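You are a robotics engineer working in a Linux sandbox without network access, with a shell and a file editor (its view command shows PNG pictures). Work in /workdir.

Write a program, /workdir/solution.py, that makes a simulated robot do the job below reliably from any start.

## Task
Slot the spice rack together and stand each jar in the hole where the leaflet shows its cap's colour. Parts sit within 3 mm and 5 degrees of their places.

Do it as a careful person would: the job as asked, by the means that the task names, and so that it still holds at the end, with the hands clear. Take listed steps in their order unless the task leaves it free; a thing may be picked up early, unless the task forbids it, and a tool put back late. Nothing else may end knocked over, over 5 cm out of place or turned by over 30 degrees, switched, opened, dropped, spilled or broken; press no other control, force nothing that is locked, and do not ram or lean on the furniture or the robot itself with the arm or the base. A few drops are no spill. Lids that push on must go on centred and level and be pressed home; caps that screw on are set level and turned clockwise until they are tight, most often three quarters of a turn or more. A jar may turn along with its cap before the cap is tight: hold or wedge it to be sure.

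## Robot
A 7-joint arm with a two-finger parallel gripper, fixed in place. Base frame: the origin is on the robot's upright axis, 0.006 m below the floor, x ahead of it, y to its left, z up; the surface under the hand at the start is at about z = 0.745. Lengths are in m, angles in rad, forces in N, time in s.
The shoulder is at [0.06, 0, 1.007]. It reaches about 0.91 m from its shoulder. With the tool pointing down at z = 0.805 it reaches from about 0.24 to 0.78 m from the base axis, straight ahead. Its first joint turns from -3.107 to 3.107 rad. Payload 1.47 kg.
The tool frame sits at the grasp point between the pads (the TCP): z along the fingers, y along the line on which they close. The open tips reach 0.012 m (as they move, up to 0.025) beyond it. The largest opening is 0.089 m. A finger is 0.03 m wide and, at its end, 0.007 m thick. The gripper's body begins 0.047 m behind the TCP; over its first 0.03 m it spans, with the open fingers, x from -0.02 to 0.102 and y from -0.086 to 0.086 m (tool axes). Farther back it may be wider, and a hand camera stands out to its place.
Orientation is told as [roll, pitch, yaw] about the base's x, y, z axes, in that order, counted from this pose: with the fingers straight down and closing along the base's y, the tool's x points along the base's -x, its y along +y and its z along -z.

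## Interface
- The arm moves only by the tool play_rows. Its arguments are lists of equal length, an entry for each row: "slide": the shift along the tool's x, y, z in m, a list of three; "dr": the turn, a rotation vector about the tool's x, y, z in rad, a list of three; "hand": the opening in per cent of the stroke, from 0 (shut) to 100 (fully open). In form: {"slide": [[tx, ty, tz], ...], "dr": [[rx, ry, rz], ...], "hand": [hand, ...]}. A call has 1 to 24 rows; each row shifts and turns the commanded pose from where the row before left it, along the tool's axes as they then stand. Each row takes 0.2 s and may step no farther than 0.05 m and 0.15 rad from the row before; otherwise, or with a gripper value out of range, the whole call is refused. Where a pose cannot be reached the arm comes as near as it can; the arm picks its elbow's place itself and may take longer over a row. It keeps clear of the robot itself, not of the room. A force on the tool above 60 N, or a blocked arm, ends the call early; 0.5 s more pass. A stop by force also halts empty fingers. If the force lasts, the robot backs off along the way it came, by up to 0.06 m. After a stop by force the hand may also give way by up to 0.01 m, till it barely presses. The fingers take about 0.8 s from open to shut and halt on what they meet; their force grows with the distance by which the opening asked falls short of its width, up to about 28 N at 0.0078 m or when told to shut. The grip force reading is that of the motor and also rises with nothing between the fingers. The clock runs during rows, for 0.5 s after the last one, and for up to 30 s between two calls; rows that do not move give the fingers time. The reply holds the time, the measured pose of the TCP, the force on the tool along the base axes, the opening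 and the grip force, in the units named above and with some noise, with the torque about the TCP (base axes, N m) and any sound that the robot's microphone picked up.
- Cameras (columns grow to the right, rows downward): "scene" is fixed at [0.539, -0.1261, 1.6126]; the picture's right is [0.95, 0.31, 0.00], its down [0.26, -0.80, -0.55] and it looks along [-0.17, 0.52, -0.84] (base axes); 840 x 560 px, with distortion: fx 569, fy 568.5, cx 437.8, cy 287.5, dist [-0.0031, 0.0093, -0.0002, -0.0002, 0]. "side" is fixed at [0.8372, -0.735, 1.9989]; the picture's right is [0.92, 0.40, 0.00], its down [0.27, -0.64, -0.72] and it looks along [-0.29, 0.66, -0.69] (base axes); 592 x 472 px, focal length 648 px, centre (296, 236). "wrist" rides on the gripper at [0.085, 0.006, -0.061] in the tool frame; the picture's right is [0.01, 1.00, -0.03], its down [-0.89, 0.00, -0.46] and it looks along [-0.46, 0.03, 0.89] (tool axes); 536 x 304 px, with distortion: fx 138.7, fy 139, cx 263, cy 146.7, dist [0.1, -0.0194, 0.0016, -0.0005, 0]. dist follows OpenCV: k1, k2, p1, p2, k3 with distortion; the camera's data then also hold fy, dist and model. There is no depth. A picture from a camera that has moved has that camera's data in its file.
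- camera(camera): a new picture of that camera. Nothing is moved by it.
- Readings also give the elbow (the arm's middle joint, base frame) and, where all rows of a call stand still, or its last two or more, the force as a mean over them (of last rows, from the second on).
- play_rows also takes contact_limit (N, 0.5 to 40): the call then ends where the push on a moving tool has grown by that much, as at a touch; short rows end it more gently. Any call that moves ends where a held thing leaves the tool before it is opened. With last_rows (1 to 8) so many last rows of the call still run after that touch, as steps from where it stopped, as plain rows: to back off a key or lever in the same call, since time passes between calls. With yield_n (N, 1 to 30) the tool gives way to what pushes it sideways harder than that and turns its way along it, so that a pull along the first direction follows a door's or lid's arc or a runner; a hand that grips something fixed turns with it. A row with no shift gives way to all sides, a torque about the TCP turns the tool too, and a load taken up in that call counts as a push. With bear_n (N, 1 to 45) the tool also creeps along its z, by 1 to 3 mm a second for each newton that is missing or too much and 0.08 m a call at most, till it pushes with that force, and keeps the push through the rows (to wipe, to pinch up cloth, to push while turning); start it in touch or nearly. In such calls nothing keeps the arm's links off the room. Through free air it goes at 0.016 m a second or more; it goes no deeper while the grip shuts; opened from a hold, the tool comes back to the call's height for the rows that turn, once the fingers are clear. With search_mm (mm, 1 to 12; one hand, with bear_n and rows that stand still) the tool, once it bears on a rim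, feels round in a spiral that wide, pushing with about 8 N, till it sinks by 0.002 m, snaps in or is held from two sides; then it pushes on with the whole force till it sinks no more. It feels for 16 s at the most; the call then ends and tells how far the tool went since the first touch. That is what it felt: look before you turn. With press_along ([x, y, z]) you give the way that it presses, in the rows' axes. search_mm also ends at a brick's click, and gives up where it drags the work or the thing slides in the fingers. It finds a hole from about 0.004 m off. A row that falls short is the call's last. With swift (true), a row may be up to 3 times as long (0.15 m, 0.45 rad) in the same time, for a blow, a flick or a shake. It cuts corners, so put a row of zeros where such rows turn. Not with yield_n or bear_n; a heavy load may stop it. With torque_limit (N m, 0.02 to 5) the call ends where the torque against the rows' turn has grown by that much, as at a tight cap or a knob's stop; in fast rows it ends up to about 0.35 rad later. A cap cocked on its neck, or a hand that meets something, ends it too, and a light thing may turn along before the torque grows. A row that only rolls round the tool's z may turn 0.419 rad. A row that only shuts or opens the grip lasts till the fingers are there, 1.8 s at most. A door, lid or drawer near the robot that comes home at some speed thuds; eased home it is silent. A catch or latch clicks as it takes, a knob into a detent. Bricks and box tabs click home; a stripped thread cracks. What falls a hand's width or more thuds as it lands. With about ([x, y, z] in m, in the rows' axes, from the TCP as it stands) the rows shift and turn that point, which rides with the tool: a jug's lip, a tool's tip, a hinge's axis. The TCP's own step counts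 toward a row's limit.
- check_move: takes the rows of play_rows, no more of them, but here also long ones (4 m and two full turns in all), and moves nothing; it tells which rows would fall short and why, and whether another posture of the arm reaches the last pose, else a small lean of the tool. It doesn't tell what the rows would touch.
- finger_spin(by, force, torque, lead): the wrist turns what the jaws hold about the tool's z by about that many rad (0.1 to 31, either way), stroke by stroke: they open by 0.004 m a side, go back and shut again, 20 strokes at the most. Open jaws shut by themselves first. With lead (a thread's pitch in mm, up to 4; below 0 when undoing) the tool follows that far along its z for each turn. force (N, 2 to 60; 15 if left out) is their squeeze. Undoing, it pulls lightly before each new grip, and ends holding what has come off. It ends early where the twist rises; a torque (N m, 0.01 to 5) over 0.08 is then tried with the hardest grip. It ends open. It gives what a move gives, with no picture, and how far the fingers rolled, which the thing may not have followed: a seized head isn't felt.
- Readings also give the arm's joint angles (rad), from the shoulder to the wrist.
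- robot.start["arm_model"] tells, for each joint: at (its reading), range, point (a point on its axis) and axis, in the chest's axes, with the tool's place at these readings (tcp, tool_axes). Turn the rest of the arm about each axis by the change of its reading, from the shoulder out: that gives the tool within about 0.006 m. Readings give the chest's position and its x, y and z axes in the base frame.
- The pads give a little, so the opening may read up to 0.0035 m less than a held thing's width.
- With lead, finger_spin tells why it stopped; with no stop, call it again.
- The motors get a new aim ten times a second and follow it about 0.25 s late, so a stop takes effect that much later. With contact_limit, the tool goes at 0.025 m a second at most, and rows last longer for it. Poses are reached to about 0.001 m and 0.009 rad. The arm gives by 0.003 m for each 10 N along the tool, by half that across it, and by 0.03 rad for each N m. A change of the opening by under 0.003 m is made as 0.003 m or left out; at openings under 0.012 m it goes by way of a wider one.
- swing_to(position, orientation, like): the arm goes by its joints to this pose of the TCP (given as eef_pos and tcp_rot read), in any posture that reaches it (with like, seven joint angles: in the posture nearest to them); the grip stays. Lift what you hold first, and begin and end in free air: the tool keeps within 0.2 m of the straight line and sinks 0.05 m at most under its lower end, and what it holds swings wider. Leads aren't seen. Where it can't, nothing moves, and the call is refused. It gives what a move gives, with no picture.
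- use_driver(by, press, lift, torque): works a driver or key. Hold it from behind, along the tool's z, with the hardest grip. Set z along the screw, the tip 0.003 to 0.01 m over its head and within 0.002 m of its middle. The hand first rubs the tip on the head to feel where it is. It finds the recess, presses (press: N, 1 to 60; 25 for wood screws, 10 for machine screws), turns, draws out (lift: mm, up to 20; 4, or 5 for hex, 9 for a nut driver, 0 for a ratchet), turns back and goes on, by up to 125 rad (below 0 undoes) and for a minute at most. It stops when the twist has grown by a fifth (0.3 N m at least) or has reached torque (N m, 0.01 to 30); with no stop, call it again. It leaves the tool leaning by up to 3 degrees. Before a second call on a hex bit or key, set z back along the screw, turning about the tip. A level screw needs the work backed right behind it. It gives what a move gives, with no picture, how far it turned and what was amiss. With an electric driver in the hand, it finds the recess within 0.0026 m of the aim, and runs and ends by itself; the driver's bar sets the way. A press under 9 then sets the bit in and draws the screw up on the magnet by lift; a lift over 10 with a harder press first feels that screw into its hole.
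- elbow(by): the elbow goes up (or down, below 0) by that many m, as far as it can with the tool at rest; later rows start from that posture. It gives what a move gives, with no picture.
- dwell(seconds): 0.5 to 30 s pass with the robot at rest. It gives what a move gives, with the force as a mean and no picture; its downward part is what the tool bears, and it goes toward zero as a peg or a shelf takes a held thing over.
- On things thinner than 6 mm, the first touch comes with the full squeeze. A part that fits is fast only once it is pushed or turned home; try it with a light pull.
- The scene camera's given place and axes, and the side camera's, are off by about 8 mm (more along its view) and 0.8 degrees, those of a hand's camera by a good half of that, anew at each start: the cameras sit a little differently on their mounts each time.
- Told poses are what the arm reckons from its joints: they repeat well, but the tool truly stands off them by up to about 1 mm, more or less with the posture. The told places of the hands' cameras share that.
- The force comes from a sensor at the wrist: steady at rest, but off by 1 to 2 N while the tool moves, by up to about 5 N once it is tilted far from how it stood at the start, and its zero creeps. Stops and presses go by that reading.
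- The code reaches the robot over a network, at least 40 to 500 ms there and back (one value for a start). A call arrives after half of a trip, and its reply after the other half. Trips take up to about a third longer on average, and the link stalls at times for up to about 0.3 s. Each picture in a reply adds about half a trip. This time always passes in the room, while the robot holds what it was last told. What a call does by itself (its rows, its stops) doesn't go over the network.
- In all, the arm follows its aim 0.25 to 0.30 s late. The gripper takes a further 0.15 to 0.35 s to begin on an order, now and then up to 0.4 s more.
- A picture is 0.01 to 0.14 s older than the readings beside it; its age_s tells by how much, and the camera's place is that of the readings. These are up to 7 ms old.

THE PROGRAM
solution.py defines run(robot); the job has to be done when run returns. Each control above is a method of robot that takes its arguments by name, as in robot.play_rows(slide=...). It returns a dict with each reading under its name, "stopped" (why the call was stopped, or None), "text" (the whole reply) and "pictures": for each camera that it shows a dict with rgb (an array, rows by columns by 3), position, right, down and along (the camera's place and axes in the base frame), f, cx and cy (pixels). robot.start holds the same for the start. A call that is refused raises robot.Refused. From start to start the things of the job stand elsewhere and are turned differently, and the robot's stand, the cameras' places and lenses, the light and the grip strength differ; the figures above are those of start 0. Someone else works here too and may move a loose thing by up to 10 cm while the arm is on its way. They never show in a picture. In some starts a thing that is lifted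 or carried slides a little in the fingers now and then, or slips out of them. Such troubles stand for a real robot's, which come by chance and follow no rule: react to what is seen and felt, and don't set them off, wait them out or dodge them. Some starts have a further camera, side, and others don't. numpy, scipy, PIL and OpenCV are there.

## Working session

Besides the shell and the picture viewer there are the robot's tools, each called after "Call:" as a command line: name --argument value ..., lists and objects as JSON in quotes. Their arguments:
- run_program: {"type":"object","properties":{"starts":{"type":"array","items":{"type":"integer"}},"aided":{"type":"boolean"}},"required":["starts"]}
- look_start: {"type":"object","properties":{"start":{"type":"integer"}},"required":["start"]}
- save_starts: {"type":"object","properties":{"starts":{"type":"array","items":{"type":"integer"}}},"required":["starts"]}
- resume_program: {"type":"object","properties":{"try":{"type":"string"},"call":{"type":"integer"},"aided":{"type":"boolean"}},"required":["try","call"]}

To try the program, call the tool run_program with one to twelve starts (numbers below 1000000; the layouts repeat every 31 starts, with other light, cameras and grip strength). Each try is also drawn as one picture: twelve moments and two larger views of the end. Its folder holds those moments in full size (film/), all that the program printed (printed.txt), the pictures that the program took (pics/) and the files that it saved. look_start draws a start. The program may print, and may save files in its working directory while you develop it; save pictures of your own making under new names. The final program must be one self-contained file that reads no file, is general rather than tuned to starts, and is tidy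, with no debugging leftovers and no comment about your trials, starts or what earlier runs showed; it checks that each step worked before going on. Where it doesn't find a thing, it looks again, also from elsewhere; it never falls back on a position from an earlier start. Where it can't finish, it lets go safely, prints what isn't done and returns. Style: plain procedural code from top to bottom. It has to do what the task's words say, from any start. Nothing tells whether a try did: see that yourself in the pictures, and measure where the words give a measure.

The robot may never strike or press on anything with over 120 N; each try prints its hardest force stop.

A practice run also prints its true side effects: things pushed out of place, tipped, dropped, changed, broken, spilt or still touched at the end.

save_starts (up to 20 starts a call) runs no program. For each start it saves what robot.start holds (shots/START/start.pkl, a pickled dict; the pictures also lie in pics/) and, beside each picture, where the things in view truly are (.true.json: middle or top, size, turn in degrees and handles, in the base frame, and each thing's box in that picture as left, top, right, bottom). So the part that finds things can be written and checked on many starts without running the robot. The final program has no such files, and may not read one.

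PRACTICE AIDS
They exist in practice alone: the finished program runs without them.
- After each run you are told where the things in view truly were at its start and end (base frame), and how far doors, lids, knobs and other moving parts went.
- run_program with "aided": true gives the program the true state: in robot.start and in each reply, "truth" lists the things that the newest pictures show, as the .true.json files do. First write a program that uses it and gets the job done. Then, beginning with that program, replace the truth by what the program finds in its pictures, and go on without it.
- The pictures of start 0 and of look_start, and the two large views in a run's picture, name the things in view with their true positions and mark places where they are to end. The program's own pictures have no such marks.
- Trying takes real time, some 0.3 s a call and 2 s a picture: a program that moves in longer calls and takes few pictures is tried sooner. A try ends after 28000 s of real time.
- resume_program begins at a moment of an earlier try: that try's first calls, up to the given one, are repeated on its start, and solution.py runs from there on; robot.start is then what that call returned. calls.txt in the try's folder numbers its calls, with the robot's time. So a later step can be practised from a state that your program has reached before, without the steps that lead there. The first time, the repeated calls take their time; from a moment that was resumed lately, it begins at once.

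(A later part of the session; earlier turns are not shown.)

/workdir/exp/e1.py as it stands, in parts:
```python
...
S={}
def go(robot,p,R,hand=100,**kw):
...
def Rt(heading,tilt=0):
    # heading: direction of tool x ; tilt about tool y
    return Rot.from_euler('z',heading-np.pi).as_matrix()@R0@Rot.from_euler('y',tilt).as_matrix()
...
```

```bash
cd /workdir; ls runs/002_start0 runs/002_start0/pics | head -30; cut -c1-600 runs/002_start0/printed.txt | head -50; head -20 runs/002_start0/calls.txt
```

```text
runs/002_start0:
calls.txt
film
film.png
log.pkl
pics
printed.txt
solution.py

runs/002_start0/pics:
000_scene.json
000_scene.png
000_side.json
000_side.png
000_wrist.json
000_wrist.png
004_wrist.json
004_wrist.png
006_wrist.json
006_wrist.png
008_wrist.json
008_wrist.png
011_wrist.json
011_wrist.png
013_wrist.json
013_wrist.png
015_wrist.json
015_wrist.png
018_wrist.json
018_wrist.png
['Refused', '__class__', '__copy__', '__deepcopy__', '__delattr__', '__dict__', '__dir__', '__doc__', '__eq__', '__firstlineno__', '__format__', '__ge__', '__getattr__', '__getattribute__', '__getstate__', '__gt__', '__hash__', '__init__', '__init_subclass__', '__le__', '__lt__', '__module__', '__ne__', '__new__', '__reduce__', '__reduce_ex__', '__repr__', '__setattr__', '__sizeof__', '__static_attributes__', '__str__', '__subclasshook__', '__weakref__', '_answer', '_n', 'start']
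[{'name': 'spice rack foot', 'centre': [0.363, 0.431, 0.754], 'size': [0.249, 0.129, 0.017], 'yaw': -33.0, 'tilt': 0, 'foot_top_z': [0.745, 0.762]}, {'name': 'stepped side', 'centre': [0.149, 0.483, 0.802], 'size': [0.006, 0.111, 0.099], 'yaw': 140.0, 'tilt': 0, 'foot_top_z': [0.753, 0.852]}, {'name': 'jar holder', 'centre': [0.227, 0.288, 0.763], 'size': [0.249, 0.05, 0.006], 'yaw': -58.0, 'tilt': 0, 'foot_top_z': [0.76, 0.766]}, {'name': 'stepped side', 'centre': [0.238, 0.589, 0.802], 'size': [0.006, 0.111, 0.099], 'yaw': 140.0, 'tilt': 0, 'foot_top_z': [0.753, 0.852]}, {'name': 'jar holder
go [0.0383 0.3922 1.0596] err [-0.4  0.   0. ] [0.     0.     0.0016] None 1.9 [1.508, -0.295, 0.101, 2.075, 0.03, 1.36, -0.803] []
time: 1.9
eef_pos: [0.0379, 0.3922, 1.0596]
tcp_rot: [0.0, 0.0, -0.74]
ft_force: [-0.2, -0.1, 0.0]
moment: [0.0, -0.01, 0.0]
gripper_width: 0.0889
gripper_force: 0.0
joint angles: [1.508, -0.295, 0.101, 2.075, 0.03, 1.36, -0.803]
elbow: [0.0528, -0.035, 1.303]
joints allow a turn about the tool's z of: [4.014, -2.269]
chest position: [0.0001, 0.0001, 1.0068]
chest axes: [[1.0, 0.0, 0.0], [0.0, 1.0, 0.0], [0.0, 0.0, 1.0]]
go [0.3375 0.4544 0.9244] err [0.01 0.83 1.3 ] [0.     0.     0.0036] None 5.1 [1.244, 0.253, -0.241, 1.852, 0.07, 1.044, -1.428] []
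go [0.3984 0.3986 0.9111] err [ 0.33 -1.2  -0.5 ] [ 0.0007  0.0034 -0.0025] None 6.9 [0.901, 0.29, -0.244, 1.887, 0.607, 1.141, -2.04] []
go [0.362  0.4656 0.9244] err [-0.29  0.61 -0.  ] [ 0.0002 -0.005   0.0046] None 9.8 [1.26, 0.33, -0.298, 1.758, 0.105, 1.066, -0.677] []
go [0.3644 0.3831 0.9111] err [ 0.2  -0.55 -0.2 ] [-0.0001  0.0027 -0.008 ] None 11.7 [1.119, -0.04, -0.302, 2.374, 0.648, 0.548, -1.293] []
go [0.3871 0.4558 0.9244] err [-0.51  0.48 -0.  ] [-0.0021 -0.0021 -0.0024] None 13.9 [1.265, 0.36, -0.365, 1.726, 0.138, 1.082, 0.059] []
go [0.3296 0.3966 0.9111] err [ 0.42 -0.59 -0.2 ] [ 0.0034 -0.0008  0.0055] None 15.7 [1.306, -0.126, -0.351, 2.536, -0.422, 0.265, 0.524] []
go [0.3976 0.431  0.9244] err [-0.2  0.4 -0.5] [-0.002   0.001  -0.0006] None 17.9 [1.283, 0.323, -0.426, 1.784, 0.15, 1.068, 0.805] []
go [0.315  0.431  0.9111] err [ 0.07 -0.2   0.6 ] [ 0.0027  0.002  -0.0032] None 19.5 [1.606, 0.073, -0.431, 2.213, -0.609, 0.764, 1.607] []
go [0.3871 0.4062 0.9244] err [-0.11 -0.38  0.5 ] [ 0.0014 -0.0043  0.0044] None 21.7 [1.34, 0.232, -0.483, 1.908, 0.122, 1.028, 1.602] []
go [0.3296 0.4654 0.9111] err [ 1.12 -0.21  0.7 ] [-0.0027 -0.0001 -0.0035] None 23.3 [1.642, 0.48, -0.517, 1.662, -0.223, 1.251, 2.047] []
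go [0.362  0.3964 0.9244] err [-0.89  0.59 -1.4 ] [0.     0.     0.0024] None 25.7 [1.504, 0.168, -0.611, 2.004, 0.113, 1.005, 2.436] []
go [0.3644 0.4789 0.9111] err [-0.1  -0.25 -0.  ] [0.0001 0.0027 0.    ] None 27.5 [1.368, 0.862, -0.518, 1.016, 0.122, 1.749, 2.529] []
taken dict_keys(['stopped', 'text', 'taken', 'truth', 'pictures'])
go [0.323  0.4569 0.8009] err [-0.55  0.55  0.5 ] [-0.0063  0.0017  0.0002] None 30.2 [1.641, 0.552, -0.476, 1.909, -0.297, 0.867, 1.995] []
go [0.3792 0.4562 0.9155] err [ 0.59 -0.94  0.1 ] [ 0.0053 -0.001   0.0016] None 33.5 [1.058, 0.33, -0.113, 1.77, 0.045, 1.038, -0.075] []
go [0.1578 0.4966 0.9368] err [-0.25  0.57 -0.2 ] [-0.0044  0.0005 -0.0034] None 35.5 [1.3, 0.152, 0.08, 1.944, -0.016, 1.049, 0.391] []
go [0.1577 0.4756 0.8834] err [0.49 0.66 0.7 ] [ 0.0002 -0.0028  0.0066] None 38.5 [1.271, 0.154, 0.099, 2.107, -0.023, 0.881, -1.061] []
go [0.1459 0.4857 0.8621] err [ 0.04 -0.05  0.31] [ 0.004   0.0006 -0.006 ] None 40.1 [1.484, 0.436, 0.093, 1.778, -0.428, 1.295, -0.665] []
go [0.1366 0.4935 0.9368] err [-1.03  0.24 -0.3 ] [ 0.0025 -0.0048  0.0016] None 41.7 [1.279, 0.127, 0.147, 1.981, -0.026, 1.033, -1.002] []
go [0.2468 0.6026 0.9368] err [ 1.35 -0.33 -1.8 ] [-0.0049  0.0091 -0.0034] None 44.7 [1.328, 0.597, -0.091, 1.307, 0.061, 1.248, 0.237] []
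go [0.2467 0.5816 0.8834] err [-0.21 -0.34  0.7 ] [ 0.0038 -0.0032 -0.0004] None 47.7 [1.15, 0.55, 0.141, 1.534, -0.087, 1.059, -1.127] []
go [0.2349 0.5917 0.8621] err [ 0.04  0.75 -0.29] [-0.0033 -0.0012  0.0026] None 49.6 [1.44, 0.857, 0.002, 1.103, -0.419, 1.48, -0.899] []
go [0.2256 0.5995 0.9368] err [ 0.37 -0.96  0.5 ] [ 0.      0.     -0.0004] None 51.4 [1.178, 0.552, 0.168, 1.379, -0.093, 1.218, -1.087] []
go [0.1266 0.5881 0.89  ] err [-0.07  0.1   0.35] [0.0006 0.0008 0.0036] None 53.1 [1.004, 0.38, 0.374, 1.904, 0.457, 0.707, -1.429] []
go [0.3916 0.4756 0.96  ] err [-0.54 -0.4  -0.3 ] [ 0.0017 -0.0047 -0.0054] None 56.2 [1.0, 0.372, -0.044, 1.578, 0.014, 1.189, -0.04] []
go [0.2807 0.3584 0.8476] err [-0.84 -0.93  0.5 ] [0.0041 0.0049 0.0019] None 58.0 [1.068, 0.297, -0.084, 1.991, 0.079, 1.251, 0.072] []
go [0.1876 0.261  0.86  ] err [ 1.04  0.78 -0.09] [-0.0026  0.0006  0.0017] None 60.2 [1.028, -0.764, 0.274, 3.143, -0.279, 0.374, 0.906] []
go [0.3916 0.4756 0.96  ] err [-0.84 -0.1  -0.8 ] [-0.0044  0.0005 -0.0014] None 62.9 [0.993, 0.379, -0.035, 1.567, 0.012, 1.199, -0.044] []
go [0.3916 0.4756 0.96  ] err [ 0.16  0.   -0.1 ] [-0.005  -0.0004 -0.0014] None 64.4 [0.991, 0.38, -0.037, 1.564, 0.01, 1.201, -0.044] []
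go [0.3916 0.4756 0.96  ] err [0.46 0.   0.  ] [ 0.0041  0.0009 -0.0014] None 68.0 [0.988, 0.377, -0.035, 1.571, 0.017, 1.192, -0.049] []
go [0.3916 0.4756 0.96  ] err [0.46 0.   0.1 ] [0.0055 0.0012 0.0076] None 71.5 [0.988, 0.377, -0.033, 1.571, 0.017, 1.192, -0.058] []
go [0.3916 0.4756 0.96  ] err [-0.54 -0.3   0.2 ] [-0.0055 -0.0012 -0.0014] None 75.0 [0.993, 0.379, -0.035, 1.566, 0.01, 1.199, -0.042] []
1 1.9 s play_rows
2 5.1 s play_rows
3 5.2 s camera
4 6.9 s play_rows
5 7.0 s camera
6 9.8 s play_rows
7 9.9 s camera
8 11.7 s play_rows
9 11.8 s camera
10 13.9 s play_rows
11 14.0 s camera
12 15.7 s play_rows
13 15.8 s camera
14 17.9 s play_rows
15 18.0 s camera
16 19.5 s play_rows
17 19.6 s camera
18 21.7 s play_rows
19 21.8 s camera
20 23.3 s play_rows
```

View /workdir/runs/002_start0/film.png

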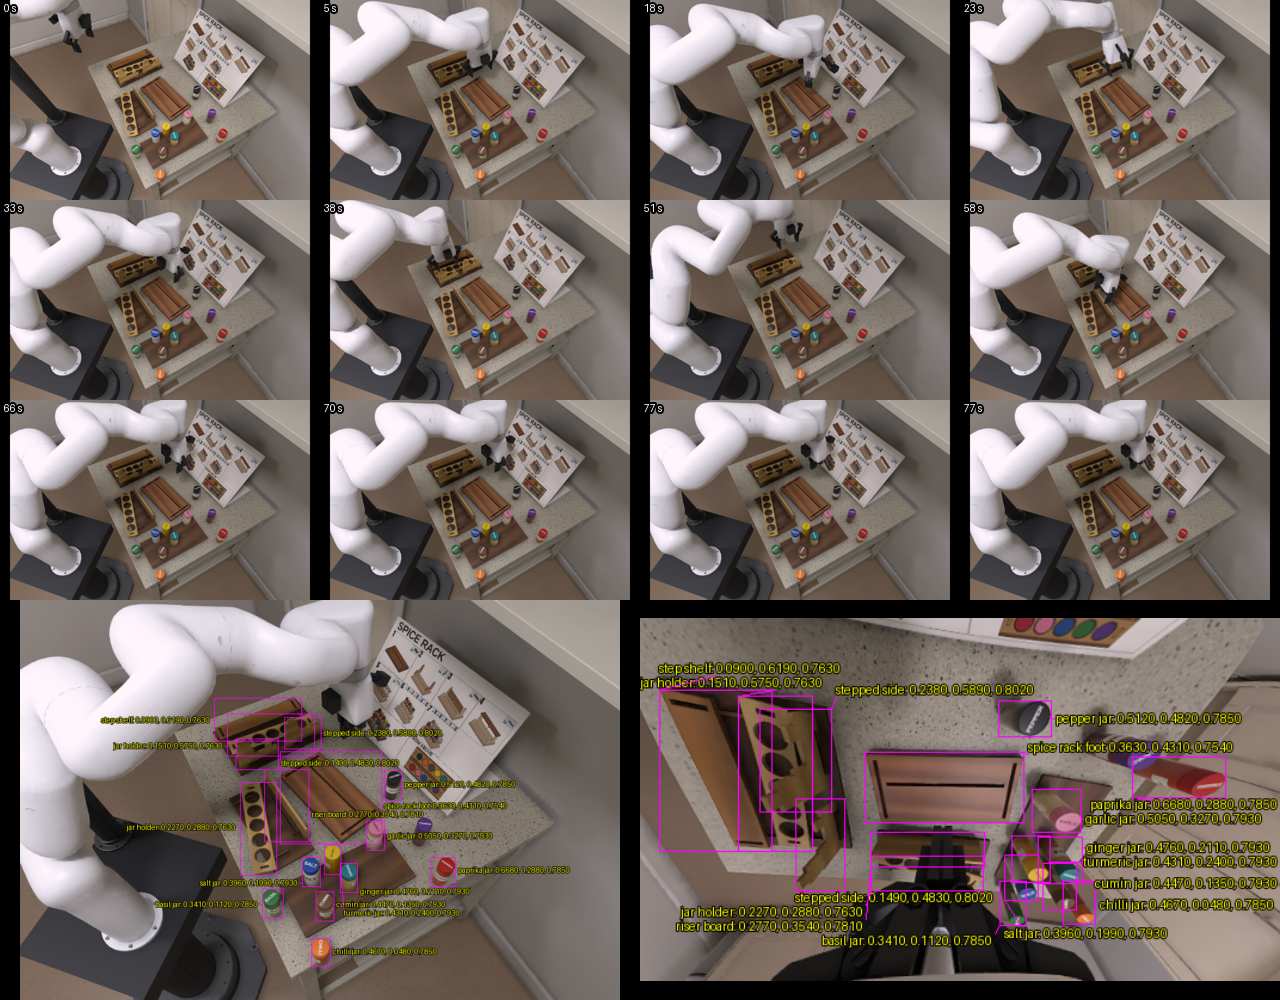

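```bash
cd /workdir; cat > mont.py <<'E'
import cv2,numpy as np
def mont(ims,cols,out,s=1.0,rgb=True,labels=None):
    ims=[cv2.resize(np.ascontiguousarray(i),None,fx=s,fy=s,interpolation=cv2.INTER_CUBIC if s>=1 else cv2.INTER_AREA) for i in ims]
    h=max(i.shape[0] for i in ims);w=max(i.shape[1] for i in ims)
    rows=(len(ims)+cols-1)//cols
    M=np.zeros((rows*h,cols*w,3),np.uint8)
    for k,i in enumerate(ims):
        if i.ndim==2:i=np.dstack([i]*3)
        i=np.ascontiguousarray(np.clip(i,0,255).astype(np.uint8))
        cv2.putText(i,str(k if labels is None else labels[k]),(3,14),0,0.5,(255,255,0),1)
        M[k//cols*h:k//cols*h+i.shape[0],k%cols*w:k%cols*w+i.shape[1]]=i
    cv2.imwrite(out,M[:,:,::-1] if rgb else M)
E
python3 - <<'E'
import pickle
from mont import *
L=pickle.load(open('runs/002_start0/log.pkl','rb'))
W=[r['pictures']['wrist'] for t,r in L if 'wrist' in r['pictures']]
print(len(W)); print({k:v for k,v in W[3].items() if k!='rgb'}); print(L[0][1]['taken'])
ids=[3,12,15,16,20,22,24,25]
mont([W[i]['rgb'] for i in ids],2,'v/a.png',1.5,labels=ids)
E
```

```text
35
{'position': array([0.3693, 0.4302, 1.0044]), 'right': array([0.9995, 0.0184, 0.0243]), 'down': array([ 0.0183, -0.9999,  0.002 ]), 'along': array([ 0.0244, -0.0015, -0.9997]), 'f': 138.7, 'cx': 263.0, 'cy': 146.7, 'fy': 139.0, 'dist': array([ 0.1   , -0.0194,  0.0016, -0.0005,  0.    ]), 'model': 'radial', 'age_s': 0.049}
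```

View /workdir/v/a.png

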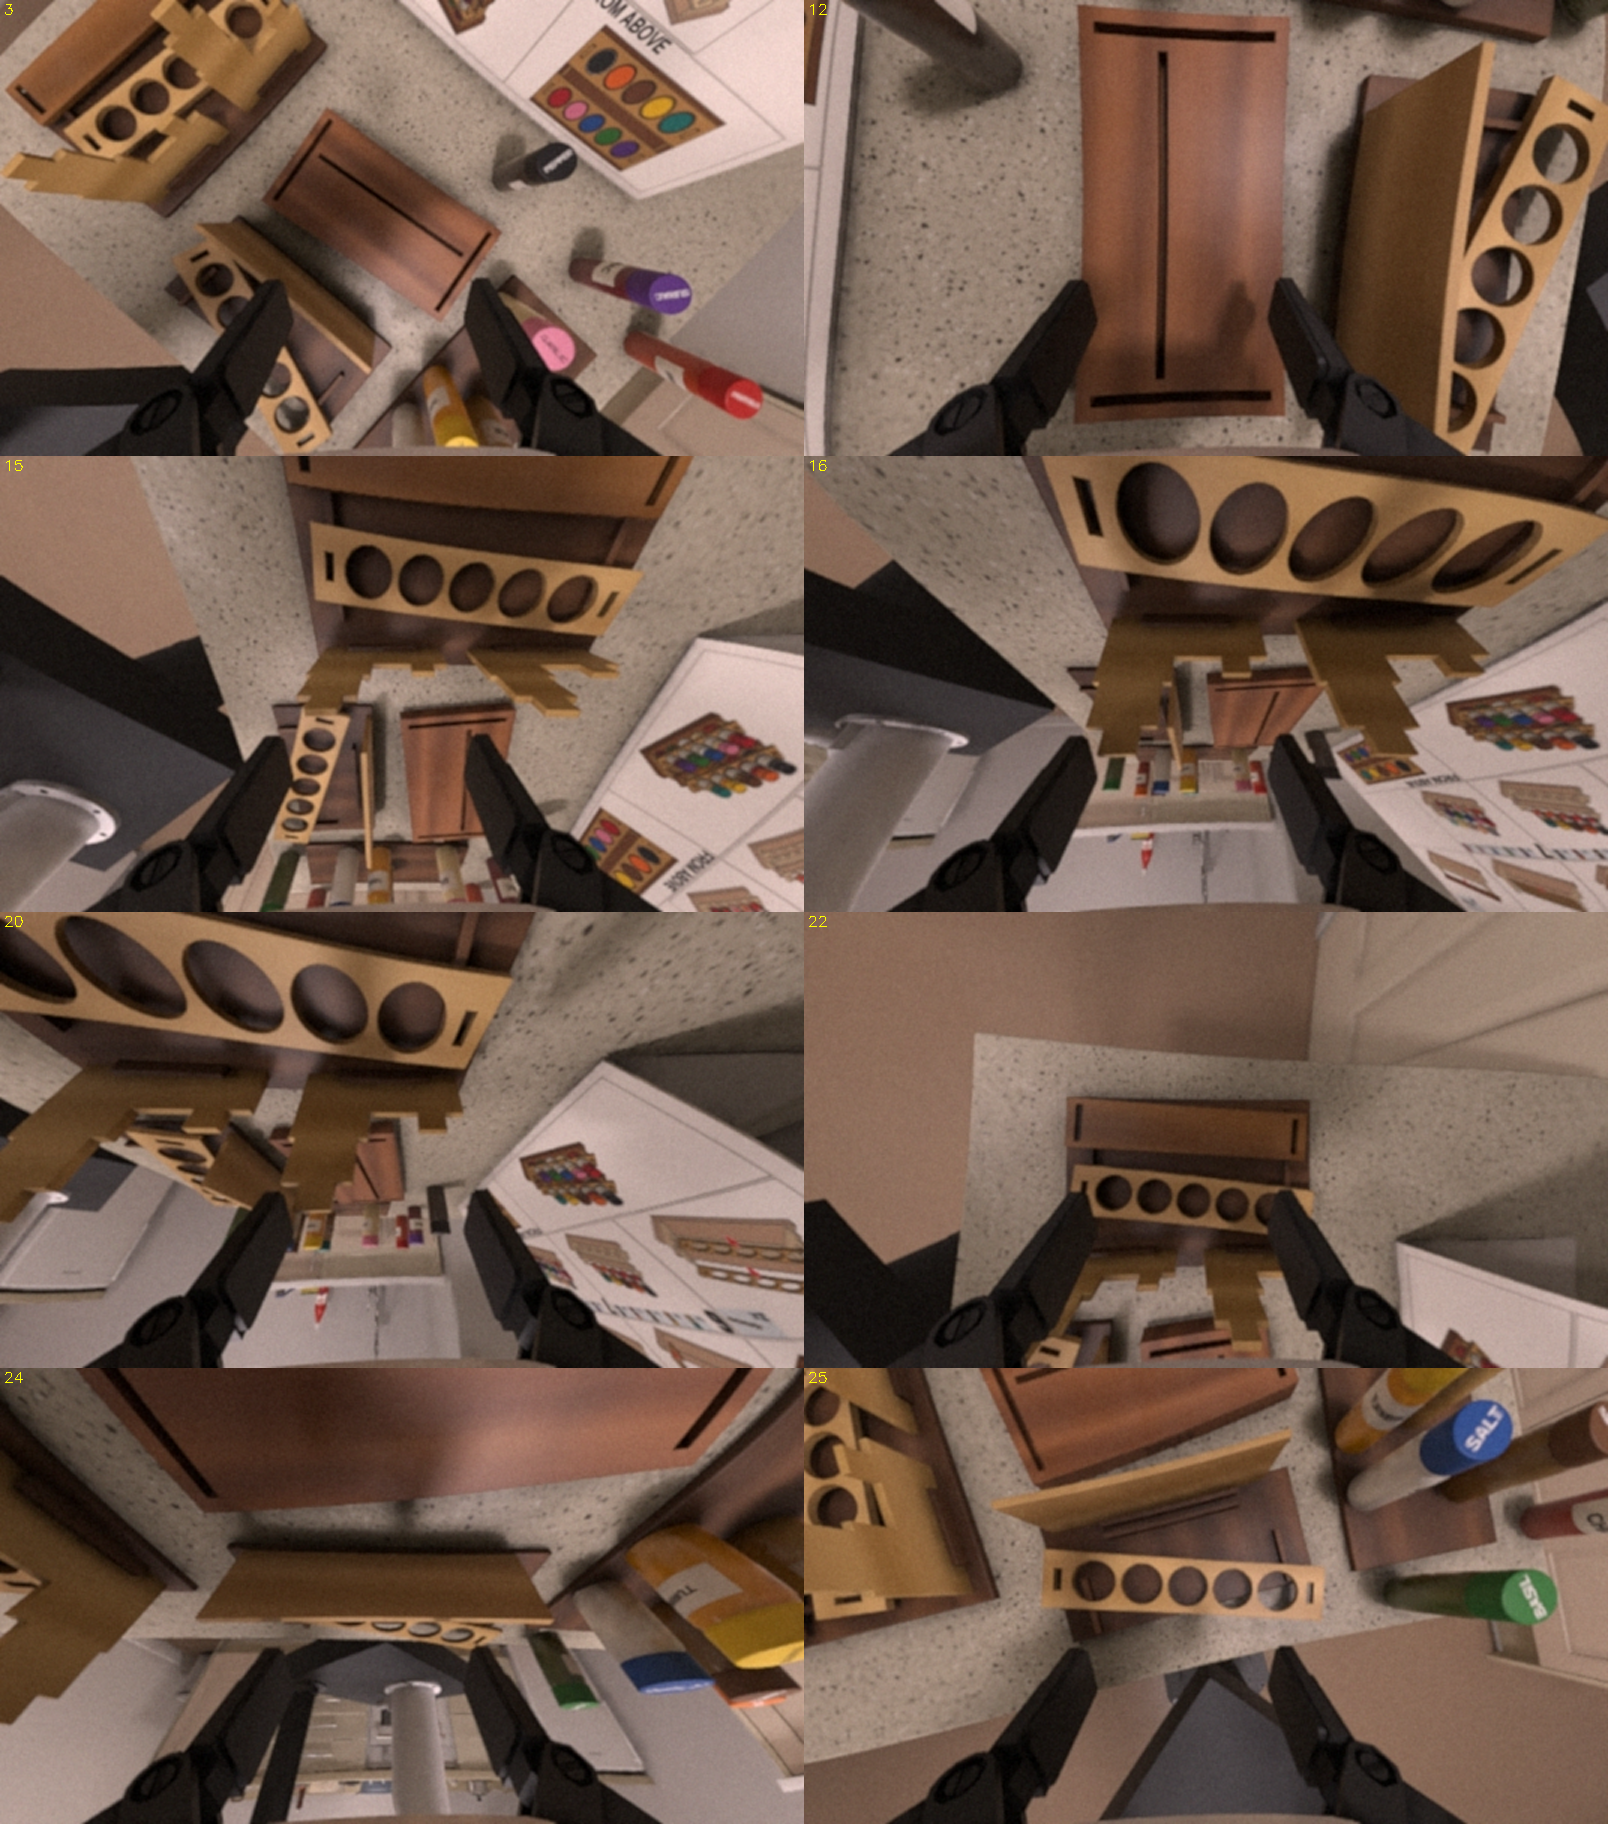

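```bash
cd /workdir; sed -n '1,/^def run/p' exp/e1.py | head -n -1 > exp/base.py; cat exp/base.py - > solution.py <<'E'
def run(robot):
    S['r']=robot.start
    go(robot,np.array([0.33,0.40,0.93]),Rt(1.0))
    out=[]
    def step(sl,dr,tag,**kw):
        r=robot.play_rows(slide=[sl],dr=[dr],hand=[100],**kw)
        S['r']=r
        out.append((tag,r['eef_pos'],r['tcp_rot'],r['joint angles']))
        print(tag,r['eef_pos'],r['tcp_rot'],r['joint angles'])
    R=Rt(1.0)
    for i in range(2): step([0,0,0],[0,0,0],'0')
    for ax in range(3):
        d=np.eye(3)[ax]*0.0002
        for i in range(10): step((R.T@d).tolist(),[0,0,0],'+'+'xyz'[ax])
        if ax==0:
            for i in range(10): step((-R.T@d).tolist(),[0,0,0],'-'+'xyz'[ax])
    for ax in [2,0]:
        d=np.eye(3)[ax]*0.002
        for i in range(9): step([0,0,0],(R.T@d).tolist(),'+r'+'xyz'[ax])
        for i in range(9): step([0,0,0],(-R.T@d).tolist(),'-r'+'xyz'[ax])
    d=np.eye(3)[0]*0.0002
    for i in range(8): step((R.T@d).tolist(),[0,0,0],'cl+x',contact_limit=10)
    for i in range(8): step((R.T@d).tolist(),[0,0,0],'y+x',yield_n=10)
    print(S['r']['text'])
    print(robot.check_move(slide=[[0.7,0,0]],dr=[[0,0,0]],hand=[100]))
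E
```

```text
(no output)
```

Call:
run_program --starts '[0]' --aided true

```text
start 0: the program ran to its end; ended at 83 s after 96 calls; force stops 0; side effects: none; picture: runs/003_start0/film.png
truly, at the start (base frame, m): spice rack foot middle [0.363, 0.431, 0.754], turned -33.0 degrees; stepped side middle [0.149, 0.483, 0.802], turned 140.0 degrees; jar holder middle [0.227, 0.288, 0.763], turned -58.0 degrees; stepped side middle [0.238, 0.589, 0.802], turned 140.0 degrees; jar holder middle [0.151, 0.575, 0.763], turned -137.0 degrees; riser board middle [0.277, 0.354, 0.781], turned 140.0 degrees; step shelf middle [0.09, 0.619, 0.763], turned -133.0 degrees; pepper jar middle [0.512, 0.482, 0.785], turned 39.0 degrees; chilli jar middle [0.467, 0.048, 0.785], turned -75.0 degrees; cumin jar middle [0.447, 0.135, 0.793], turned 73.0 degrees; turmeric jar middle [0.431, 0.24, 0.793], turned -87.0 degrees; ginger jar middle [0.476, 0.211, 0.793], turned 127.0 degrees; paprika jar middle [0.668, 0.288, 0.785], turned -24.0 degrees; garlic jar middle [0.505, 0.327, 0.793], turned -47.0 degrees; salt jar middle [0.396, 0.199, 0.793], turned -2.0 degrees; basil jar middle [0.341, 0.112, 0.785], turned 62.0 degrees
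truly, at the end (base frame, m): spice rack foot middle [0.363, 0.431, 0.754], turned -33.0 degrees; stepped side middle [0.149, 0.483, 0.802], turned 140.0 degrees; jar holder middle [0.227, 0.288, 0.763], turned -58.0 degrees; stepped side middle [0.238, 0.589, 0.802], turned 140.0 degrees; jar holder middle [0.151, 0.575, 0.763], turned -137.0 degrees; riser board middle [0.277, 0.354, 0.781], turned 140.0 degrees; step shelf middle [0.09, 0.619, 0.763], turned -133.0 degrees; pepper jar middle [0.512, 0.482, 0.785], turned 39.0 degrees; chilli jar middle [0.467, 0.048, 0.785], turned -75.0 degrees; cumin jar middle [0.447, 0.135, 0.793], turned 73.0 degrees; turmeric jar middle [0.431, 0.24, 0.793], turned -87.0 degrees; ginger jar middle [0.476, 0.211, 0.793], turned 127.0 degrees; paprika jar middle [0.668, 0.288, 0.785], turned -24.0 degrees; garlic jar middle [0.505, 0.327, 0.793], turned -47.0 degrees; salt jar middle [0.396, 0.199, 0.793], turned -2.0 degrees; basil jar middle [0.341, 0.112, 0.785], turned 62.0 degrees
lear posture reaches the last pose from here)', 'would fall short': 'row 1 (row 1: the arm is stretched; short by 0.485 m and 0.0 rad; no clear posture reaches the last pose from here)', 'truth': [{'name': 'spice rack foot', 'centre': [0.363, 0.431, 0.754], 'size': [0.249, 0.129, 0.017], 'yaw': -33.0, 'tilt': 0, 'foot_top_z': [0.745, 0.762]}, {'name': 'stepped side', 'centre': [0.149, 0.483, 0.802], 'size': [0.006, 0.111, 0.099], 'yaw': 140.0, 'tilt': 0, 'foot_top_z': [0.753, 0.852]}, {'name': 'jar holder', 'centre': [0.227, 0.288, 0.763], 'size': [0.249, 0.05, 0.006], 'yaw': -58.0, 'tilt': 0, 'foot_top_z': [0.76, 0.766]}, {'name': 'stepped side', 'centre': [0.238, 0.589, 0.802], 'size': [0.006, 0.111, 0.099], 'yaw': 140.0, 'tilt': 0, 'foot_top_z':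 [0.753, 0.852]}, {'name': 'jar holder', 'centre': [0.151, 0.575, 0.763], 'size': [0.249, 0.05, 0.006], 'yaw': -137.0, 'tilt': 0, 'foot_top_z': [0.76, 0.766]}, {'name': 'riser board', 'centre': [0.277, 0.354, 0.781], 'size': [0.203, 0.006, 0.057], 'yaw': 140.0, 'tilt': 0, 'foot_top_z': [0.753, 0.81]}, {'name': 'step shelf', 'centre': [0.09, 0.619, 0.763], 'size': [0.249, 0.05, 0.006], 'yaw': -133.0, 'tilt': 0, 'foot_top_z': [0.76, 0.766]}, {'name': 'pepper jar', 'centre': [0.512, 0.482, 0.785], 'size': [0.035, 0.035, 0.079], 'yaw': 39.0, 'tilt': 0, 'foot_top_z': [0.745, 0.824]}, {'name': 'chilli jar', 'centre': [0.467, 0.048, 0.785], 'size': [0.035, 0.035, 0.079], 'yaw': -75.0, 'tilt': 0, 'foot_top_z': [0.745, 0.824]}, {'name': 'cumin jar', 'centre': [0.447, 0.135, 0.793], 'size': [0.035, 0.035, 0.079], 'yaw': 73.0, 'tilt': 0, 'foot_top_z': [0.753, 0.832]}, {'name': 'turmeric jar', 'centre': [0.431, 0.24, 0.793], 'size': [0.035, 0.035, 0.079], 'yaw': -87.0, 'tilt': 0, 'foot_top_z': [0.753, 0.832]}, {'name': 'ginger jar', 'centre': [0.476, 0.211, 0.793], 'size': [0.035, 0.035, 0.079], 'yaw': 127.0, 'tilt': 0, 'foot_top_z': [0.753, 0.832]}, {'name': 'paprika jar', 'centre': [0.668, 0.288, 0.785], 'size': [0.035, 0.035, 0.079], 'yaw': -24.0, 'tilt': 0, 'foot_top_z': [0.745, 0.824]}, {'name': 'garlic jar', 'centre': [0.505, 0.327, 0.793], 'size': [0.035, 0.035, 0.079], 'yaw': -47.0, 'tilt': 0, 'foot_top_z': [0.753, 0.832]}, {'name': 'salt jar', 'centre': [0.396, 0.199, 0.793], 'size': [0.035, 0.035, 0.079], 'yaw': -2.0, 'tilt': 0, 'foot_top_z': [0.753, 0.832]}, {'name': 'basil jar', 'centre': [0.341, 0.112, 0.785], 'size': [0.035, 0.035, 0.079], 'yaw': 62.0, 'tilt': 0, 'foot_top_z': [0.745, 0.824]}], 'pictures': {}}
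```

```bash
cd /workdir; head -82 runs/003_start0/printed.txt | cut -c1-60
```

```text
go [0.33 0.4  0.93] err [ 0.9  0.7 -0.2] [ 0.      0.     -0
0 [0.3302, 0.4004, 0.9298] [0.0, 0.002, -2.14] [1.138, 0.082
0 [0.3302, 0.4004, 0.9298] [0.0, 0.002, -2.14] [1.138, 0.082
+x [0.3302, 0.4004, 0.9298] [0.0, 0.002, -2.14] [1.138, 0.08
+x [0.3302, 0.4004, 0.9298] [0.0, 0.002, -2.14] [1.138, 0.08
+x [0.3302, 0.4004, 0.9298] [0.0, 0.002, -2.14] [1.138, 0.08
+x [0.3312, 0.4007, 0.9297] [0.0, 0.0, -2.14] [1.136, 0.086,
+x [0.3311, 0.4007, 0.9297] [0.0, 0.002, -2.14] [1.136, 0.08
+x [0.331, 0.4007, 0.9297] [0.0, 0.002, -2.14] [1.136, 0.086
+x [0.3316, 0.3998, 0.9297] [0.0, 0.002, -2.14] [1.136, 0.08
+x [0.3316, 0.3999, 0.9297] [0.0, 0.002, -2.14] [1.136, 0.08
+x [0.3326, 0.4002, 0.93] [0.0, 0.002, -2.14] [1.134, 0.086,
+x [0.3325, 0.4002, 0.93] [0.0, 0.002, -2.14] [1.134, 0.086,
-x [0.3325, 0.4002, 0.93] [0.0, 0.002, -2.14] [1.134, 0.086,
-x [0.3325, 0.4002, 0.93] [0.0, 0.002, -2.14] [1.134, 0.086,
-x [0.3313, 0.3997, 0.93] [0.0, 0.002, -2.14] [1.136, 0.082,
-x [0.3314, 0.3997, 0.93] [0.0, 0.002, -2.14] [1.136, 0.084,
-x [0.3314, 0.3997, 0.93] [0.0, 0.002, -2.14] [1.136, 0.084,
-x [0.3314, 0.3997, 0.93] [0.0, 0.002, -2.14] [1.136, 0.084,
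-x [0.3314, 0.3997, 0.93] [0.0, 0.002, -2.14] [1.136, 0.084,
-x [0.3299, 0.4004, 0.9298] [0.0, 0.002, -2.14] [1.136, 0.08
-x [0.3301, 0.4004, 0.9298] [0.0, 0.002, -2.14] [1.136, 0.08
-x [0.3301, 0.4004, 0.9298] [0.0, 0.002, -2.14] [1.136, 0.08
+y [0.3301, 0.4004, 0.9298] [0.0, 0.002, -2.14] [1.136, 0.08
+y [0.3301, 0.4004, 0.9298] [0.0, 0.002, -2.14] [1.136, 0.08
+y [0.3301, 0.4004, 0.9298] [0.0, 0.002, -2.14] [1.136, 0.08
+y [0.3298, 0.4017, 0.9298] [0.0, 0.002, -2.14] [1.138, 0.08
+y [0.3299, 0.4015, 0.9298] [0.0, 0.002, -2.14] [1.138, 0.08
+y [0.3299, 0.4016, 0.9298] [0.0, 0.002, -2.14] [1.138, 0.08
+y [0.3299, 0.4016, 0.9298] [0.0, 0.002, -2.14] [1.138, 0.08
+y [0.3308, 0.4019, 0.9298] [0.0, 0.0, -2.14] [1.136, 0.087,
+y [0.3304, 0.4027, 0.9299] [0.0, 0.0, -2.14] [1.138, 0.089,
+y [0.3305, 0.4027, 0.9299] [0.0, 0.002, -2.14] [1.138, 0.08
+z [0.3305, 0.4027, 0.9299] [0.0, 0.002, -2.14] [1.138, 0.08
+z [0.3305, 0.4027, 0.9299] [0.0, 0.002, -2.14] [1.138, 0.08
+z [0.3305, 0.4029, 0.9309] [0.0, 0.002, -2.14] [1.136, 0.08
+z [0.3304, 0.4029, 0.9308] [0.0, 0.002, -2.14] [1.136, 0.08
+z [0.3304, 0.4029, 0.9308] [0.0, 0.002, -2.14] [1.136, 0.08
+z [0.3304, 0.4029, 0.9308] [0.0, 0.002, -2.14] [1.136, 0.08
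+z [0.3304, 0.4029, 0.9308] [0.0, 0.002, -2.14] [1.136, 0.08
+z [0.3304, 0.4029, 0.9321] [0.0, 0.002, -2.14] [1.136, 0.08
+z [0.3304, 0.4029, 0.932] [0.0, 0.002, -2.14] [1.136, 0.087
+z [0.3304, 0.4029, 0.932] [0.0, 0.002, -2.14] [1.136, 0.087
+rz [0.3304, 0.4029, 0.932] [0.0, 0.002, -2.14] [1.136, 0.08
+rz [0.3304, 0.4029, 0.932] [0.0, 0.002, -2.14] [1.136, 0.08
+rz [0.3304, 0.4029, 0.932] [0.0, 0.002, -2.14] [1.136, 0.08
+rz [0.3304, 0.4029, 0.932] [0.0, 0.002, -2.131] [1.136, 0.0
+rz [0.3304, 0.4029, 0.932] [0.0, 0.002, -2.131] [1.136, 0.0
+rz [0.3304, 0.4029, 0.932] [0.0, 0.002, -2.131] [1.136, 0.0
+rz [0.3304, 0.4029, 0.932] [0.0, 0.002, -2.131] [1.136, 0.0
+rz [0.3304, 0.4029, 0.932] [0.0, 0.002, -2.123] [1.136, 0.0
+rz [0.3304, 0.4029, 0.932] [0.0, 0.002, -2.123] [1.136, 0.0
-rz [0.3304, 0.4029, 0.932] [0.0, 0.002, -2.123] [1.136, 0.0
-rz [0.3304, 0.4029, 0.932] [0.0, 0.002, -2.123] [1.136, 0.0
-rz [0.3304, 0.4029, 0.932] [0.0, 0.002, -2.131] [1.136, 0.0
-rz [0.3304, 0.4029, 0.932] [0.0, 0.002, -2.131] [1.136, 0.0
-rz [0.3304, 0.4029, 0.932] [0.0, 0.002, -2.131] [1.136, 0.0
-rz [0.3304, 0.4029, 0.932] [0.0, 0.002, -2.131] [1.136, 0.0
-rz [0.3304, 0.4029, 0.932] [0.0, 0.002, -2.131] [1.136, 0.0
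-rz [0.3304, 0.4029, 0.932] [0.0, 0.001, -2.14] [1.136, 0.08
-rz [0.3304, 0.4029, 0.932] [0.0, 0.001, -2.14] [1.136, 0.08
+rx [0.3304, 0.4029, 0.932] [0.0, 0.001, -2.14] [1.136, 0.08
+rx [0.3304, 0.4029, 0.932] [0.0, 0.001, -2.14] [1.136, 0.08
+rx [0.3306, 0.4028, 0.9322] [-0.005, 0.007, -2.14] [1.133, 
+rx [0.3304, 0.4028, 0.932] [-0.005, 0.007, -2.14] [1.134, 0
+rx [0.3304, 0.4028, 0.932] [-0.005, 0.007, -2.14] [1.134, 0
+rx [0.3304, 0.4028, 0.932] [-0.005, 0.007, -2.14] [1.134, 0
+rx [0.3304, 0.4028, 0.932] [-0.005, 0.007, -2.14] [1.134, 0
+rx [0.3305, 0.4026, 0.932] [-0.012, 0.012, -2.14] [1.131, 0
+rx [0.3305, 0.4027, 0.9321] [-0.012, 0.012, -2.14] [1.131, 
-rx [0.3304, 0.4027, 0.932] [-0.012, 0.012, -2.14] [1.131, 0
-rx [0.3304, 0.4027, 0.932] [-0.012, 0.012, -2.14] [1.131, 0
-rx [0.3303, 0.403, 0.9321] [-0.007, 0.007, -2.14] [1.133, 0
-rx [0.3304, 0.4029, 0.9321] [-0.005, 0.007, -2.14] [1.133, 
-rx [0.3304, 0.4029, 0.9321] [-0.005, 0.007, -2.14] [1.133, 
-rx [0.3304, 0.4029, 0.9321] [-0.005, 0.007, -2.14] [1.133, 
-rx [0.3304, 0.4029, 0.9321] [-0.005, 0.007, -2.14] [1.133, 
-rx [0.3303, 0.403, 0.932] [0.0, 0.0, -2.14] [1.134, 0.087, 
-rx [0.3304, 0.403, 0.9321] [0.0, 0.002, -2.14] [1.134, 0.08
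cl+x [0.3304, 0.403, 0.9321] [0.0, 0.002, -2.14] [1.134, 0.0
cl+x [0.3304, 0.403, 0.9321] [0.0, 0.002, -2.14] [1.134, 0.0
cl+x [0.3304, 0.4029, 0.9321] [0.0, 0.002, -2.14] [1.134, 0.
```

```bash
cd /workdir; cat > ba.py <<'E'
import pickle,cv2,numpy as np,time
from scipy.spatial.transform import Rotation as Rot
from scipy.optimize import least_squares
from scipy import ndimage as ndi
def camT(p):
    R=np.stack([p['right'],p['down'],p['along']],1);u,_,v=np.linalg.svd(R)
    T=np.eye(4);T[:3,:3]=u@v;T[:3,3]=p['position'];return T
def se3(v):
    T=np.eye(4);T[:3,:3]=Rot.from_rotvec(v[3:6]).as_matrix();T[:3,3]=v[:3];return T
def proj(p,T,P,di=None):
    q=(P-T[:3,3])@T[:3,:3];z=q[...,2];zz=np.maximum(z,1e-3);x=q[...,0]/zz;y=q[...,1]/zz
    k1,k2,p1,p2,k3=p.get('dist',np.zeros(5));f,fy,cx,cy=p['f'],p.get('fy',p['f']),p['cx'],p['cy']
    if di is not None: f+=di[0];fy+=di[0];cx+=di[1];cy+=di[2];k1+=di[3];k2+=di[4]
    r=x*x+y*y;g=1+r*(k1+r*(k2+r*k3))
    u=f*(x*g+2*p1*x*y+p2*(r+2*x*x))+cx;v=fy*(y*g+p1*(r+2*y*y)+2*p2*x*y)+cy
    bad=(z<0.01)|(r>4.5)
    return np.stack([np.where(bad,-99,u),np.where(bad,-99,v)],-1)
def warp(p,T,P,im=None,di=None):
    uv=proj(p,T,P,di).astype(np.float32)
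    return cv2.remap(p['rgb'] if im is None else im,uv[...,0],uv[...,1],cv2.INTER_CUBIC)
def grid(x0,x1,y0,y1,z,res):
    X,Y=np.meshgrid(np.arange(x0,x1,res),np.arange(y0,y1,res));return np.dstack([X,Y,np.full(X.shape,z)])
if __name__=='__main__':
    L=pickle.load(open('runs/002_start0/log.pkl','rb'))
    W=[r['pictures']['wrist'] for t,r in L if 'wrist' in r['pictures']][:27]
    S=pickle.load(open('shots/0/start.pkl','rb'))['pictures']['scene']
    V=W+[S]; n=len(V)
    T0=[camT(p) for p in V]
    x=np.zeros(18+6*n);x[12]=0.745
    def Ts(x): return [T0[i]@se3(x[:6] if i<n-1 else x[6:12])@se3(x[18+6*i:24+6*i]) for i in range(n)]
    for it in range(4):
        G=grid(0.0,0.8,0.0,0.85,x[12],0.001);TT=Ts(x)
        O=[];OK=[]
        for k,(p,T) in enumerate(zip(V,TT)):
            o=warp(p,T,G,di=x[13:18] if k<n-1 else None).astype(np.float32);g=o.mean(2)
            b=cv2.GaussianBlur(o,(0,0),2.5);sat=(b.max(2)-b.min(2))/(b.max(2)+1)
            ok=(sat<0.28)&(b.mean(2)>70)
            d=np.linalg.norm(G-T[:3,3],axis=2); ok&=((T[2,3]-x[12])/d>0.55)
            OK.append(cv2.erode(ok.astype(np.uint8),np.ones((45,45),np.uint8)))
            O.append(cv2.GaussianBlur(g,(0,0),1)-cv2.GaussianBlur(g,(0,0),4))
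        obs=[];h=18;m=14 if it==0 else 4
        for r in range(40,G.shape[0]-40,20):
            for c in range(40,G.shape[1]-40,20):
                vs=[i for i in range(n) if OK[i][r,c]]
                if len(vs)<2:continue
                vs.sort(key=lambda i:-O[i][r-h:r+h+1,c-h:c+h+1].std())
                for a in vs[:2]:
                  for b in vs:
                    if b==a:continue
                    M=cv2.matchTemplate(O[b][r-h-m:r+h+m+1,c-h-m:c+h+m+1],O[a][r-h:r+h+1,c-h:c+h+1],cv2.TM_CCOEFF_NORMED)
                    _,mx,_,(j,i)=cv2.minMaxLoc(M)
                    if mx<0.65 or min(i,j)==0 or max(i,j)==2*m:continue
                    dx=j-m+0.5*(M[i,j-1]-M[i,j+1])/(M[i,j-1]-2*mx+M[i,j+1]);dy=i-m+0.5*(M[i-1,j]-M[i+1,j])/(M[i-1,j]-2*mx+M[i+1,j])
                    obs.append((a,b,*proj(V[a],TT[a],G[r,c],x[13:18] if a<n-1 else None),*proj(V[b],TT[b],G[r,c]+[dx*.001,dy*.001,0],x[13:18] if b<n-1 else None)))
        obs=np.array(obs);A=obs[:,0].astype(int);B=obs[:,1].astype(int)
        def rays(I,uv,di):
            out=np.ones((len(I),3))
            for p,mk,d in((V[0],I<n-1,di),(V[-1],I==n-1,np.zeros(5))):
                if mk.any():
                    K=np.array([[p['f']+d[0],0,p['cx']+d[1]],[0,p['fy']+d[0],p['cy']+d[2]],[0,0,1]])
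                    out[mk,:2]=cv2.undistortPointsIter(uv[mk][:,None].copy(),K,p['dist']+[d[3],d[4],0,0,0],None,None,(3,30,1e-9))[:,0]
            return out
        def res(x):
            TT=np.array(Ts(x));o=[]
            for I,uv in((A,obs[:,2:4]),(B,obs[:,4:6])):
                d=np.einsum('nij,nj->ni',TT[I,:3,:3],rays(I,uv,x[13:18]));c=TT[I,:3,3]
                o.append((c+d*((x[12]-c[:,2])/d[:,2])[:,None])[:,:2])
            return (o[0]-o[1]).ravel()*1000
        k=[13,13,18,len(x)][it]
        pri=np.r_[np.zeros(18),np.tile([1/0.0004]*3+[1/0.001]*3,n)]*0.3
        sol=least_squares(lambda y:np.r_[res(np.r_[y,x[k:]]),y*pri[:k]],x[:k],loss='cauchy',f_scale=0.5,x_scale='jac',max_nfev=12)
        x[:k]=sol.x;r=res(x)
        print(len(obs),np.median(abs(r)),np.round(x[:12]*1000,2),x[12],np.round(x[13:18],4))
    print(np.round(x[18:].reshape(-1,6)*1000,2)[:14])
    pickle.dump((V,Ts(x),x),open('cal0.pkl','wb'))
E
time python3 ba.py
```

```text
1354 0.34316479506926734 [ -2.12   1.69  -4.82  -4.3    7.42  -9.1   10.51   6.44 -52.74   2.73
 -12.64  10.99] 0.7457171059841581 [0. 0. 0. 0. 0.]
1321 0.2941809628265457 [ -2.19   1.68  -4.97  -4.52   7.64  -8.93  91.6   39.56 -37.16  33.45
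 -81.87  17.13] 0.7458325542094512 [0. 0. 0. 0. 0.]
1368 0.2580928703547203 [ -2.89   1.54  -4.97  -3.82   7.32  -9.   101.18  71.45 -23.9   61.97
 -88.8    6.66] 0.7458567254890331 [ 9.870e-02 -5.346e-01 -1.938e-01  1.000e-04 -0.000e+00]
1366 0.13612810208488146 [ -1.83   1.01  -4.09  -4.26   6.39 -11.26  98.25  70.6  -20.46  61.17
 -86.14   4.99] 0.7452657237366013 [ 0.182   0.0155 -0.3726  0.0011 -0.0004]
[[ 0.4  -0.41  0.22 -0.02 -0.9   0.07]
 [-0.27  0.03 -0.62 -0.87  1.05  1.  ]
 [-0.18 -0.09  0.15 -0.5   0.89 -0.99]
 [ 0.24  0.24  0.19  0.18 -0.04 -0.2 ]
 [-0.01  0.08  0.06 -0.15 -0.04  0.17]
 [ 0.26 -0.11 -0.06 -0.52  0.08  0.  ]
 [ 0.44  0.3  -0.45 -0.11 -1.15  0.75]
 [ 0.03 -0.6  -0.11 -1.93  1.03 -0.24]
 [-0.41 -0.03  1.07  1.23  0.86 -0.35]
 [ 0.5  -0.54 -0.17  0.3  -0.4   0.44]
 [ 0.08 -0.11 -0.04  0.83  1.63 -0.1 ]
 [ 0.05  0.21 -0.02  0.96  1.12 -0.35]
 [-0.22  0.42 -0.1  -0.04  0.2   0.12]
 [-0.52 -0.06  0.12 -0.34  0.94 -0.67]]
real	0m18.152s
user	0m20.612s
sys	0m0.588s
```

```bash
cd /workdir; cat > meas.py <<'E'
from ba import *
V,TT,x=pickle.load(open('cal0.pkl','rb'))
def frame(c,yaw):
    T=se3(np.r_[c,0,0,np.radians(yaw)]);return T
def plane(T,a,b,r0,r1,off,res=0.0002):
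    U,W=np.meshgrid(np.arange(r0[0],r0[1],res),np.arange(r1[1],r1[0],-res))
    P=np.zeros(U.shape+(3,));P[...,a]=U;P[...,b]=W;P[...,3-a-b]=off
    return P@T[:3,:3].T+T[:3,3]
def ticks(im,r0,r1,res=0.0002):
    im=np.ascontiguousarray(im)
    for u in np.arange(np.ceil(r0[0]*100),r0[1]*100):
        c=int(round((u/100-r0[0])/res));im[::6,c]=(0,255,255);cv2.putText(im,str(int(u*10)),(c+2,im.shape[0]-4),0,0.35,(255,255,255),1)
    for w in np.arange(np.ceil(r1[0]*100+1e-6),r1[1]*100):
        r=int(round((r1[1]-w/100)/res));im[r,::6]=(0,255,255);cv2.putText(im,str(int(w*10)),(2,r-2),0,0.35,(255,255,255),1)
    return im
if __name__=='__main__':
    from mont import mont
    F=frame([0.363,0.431,0.762],-33);r0=(-.135,.135);r1=(-.07,.07)
    a=ticks(warp(V[12],TT[12],plane(F,0,1,r0,r1,0)),r0,r1)
    r1=(-.035,.035)
    b=ticks(warp(V[16],TT[16],plane(frame([0.151,0.575,0.766],-137),0,1,r0,r1,0)),r0,r1)
    c=ticks(warp(V[22],TT[22],plane(frame([0.09,0.619,0.766],-133),0,1,r0,r1,0)),r0,r1)
    cv2.imwrite('v/a.png',np.vstack([a,b,c])[:,:,::-1])
    r0=(-.07,.07);r1=(-.005,.11)
    ims=[ticks(warp(V[i],TT[i],plane(frame(c,140),1,2,r0,r1,o)),r0,r1) for i,c,o in [(16,[0.149,0.483,0.753],.0028),(20,[0.238,0.589,0.753],.0028),(1,[0.238,0.589,0.753],-.0028),(7,[0.149,0.483,0.753],-.0028)]]
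    mont([np.clip(i*1.4,0,255).astype(np.uint8) for i in ims],2,'v/b.png')
E
python3 meas.py
```

```text
(no output)
```

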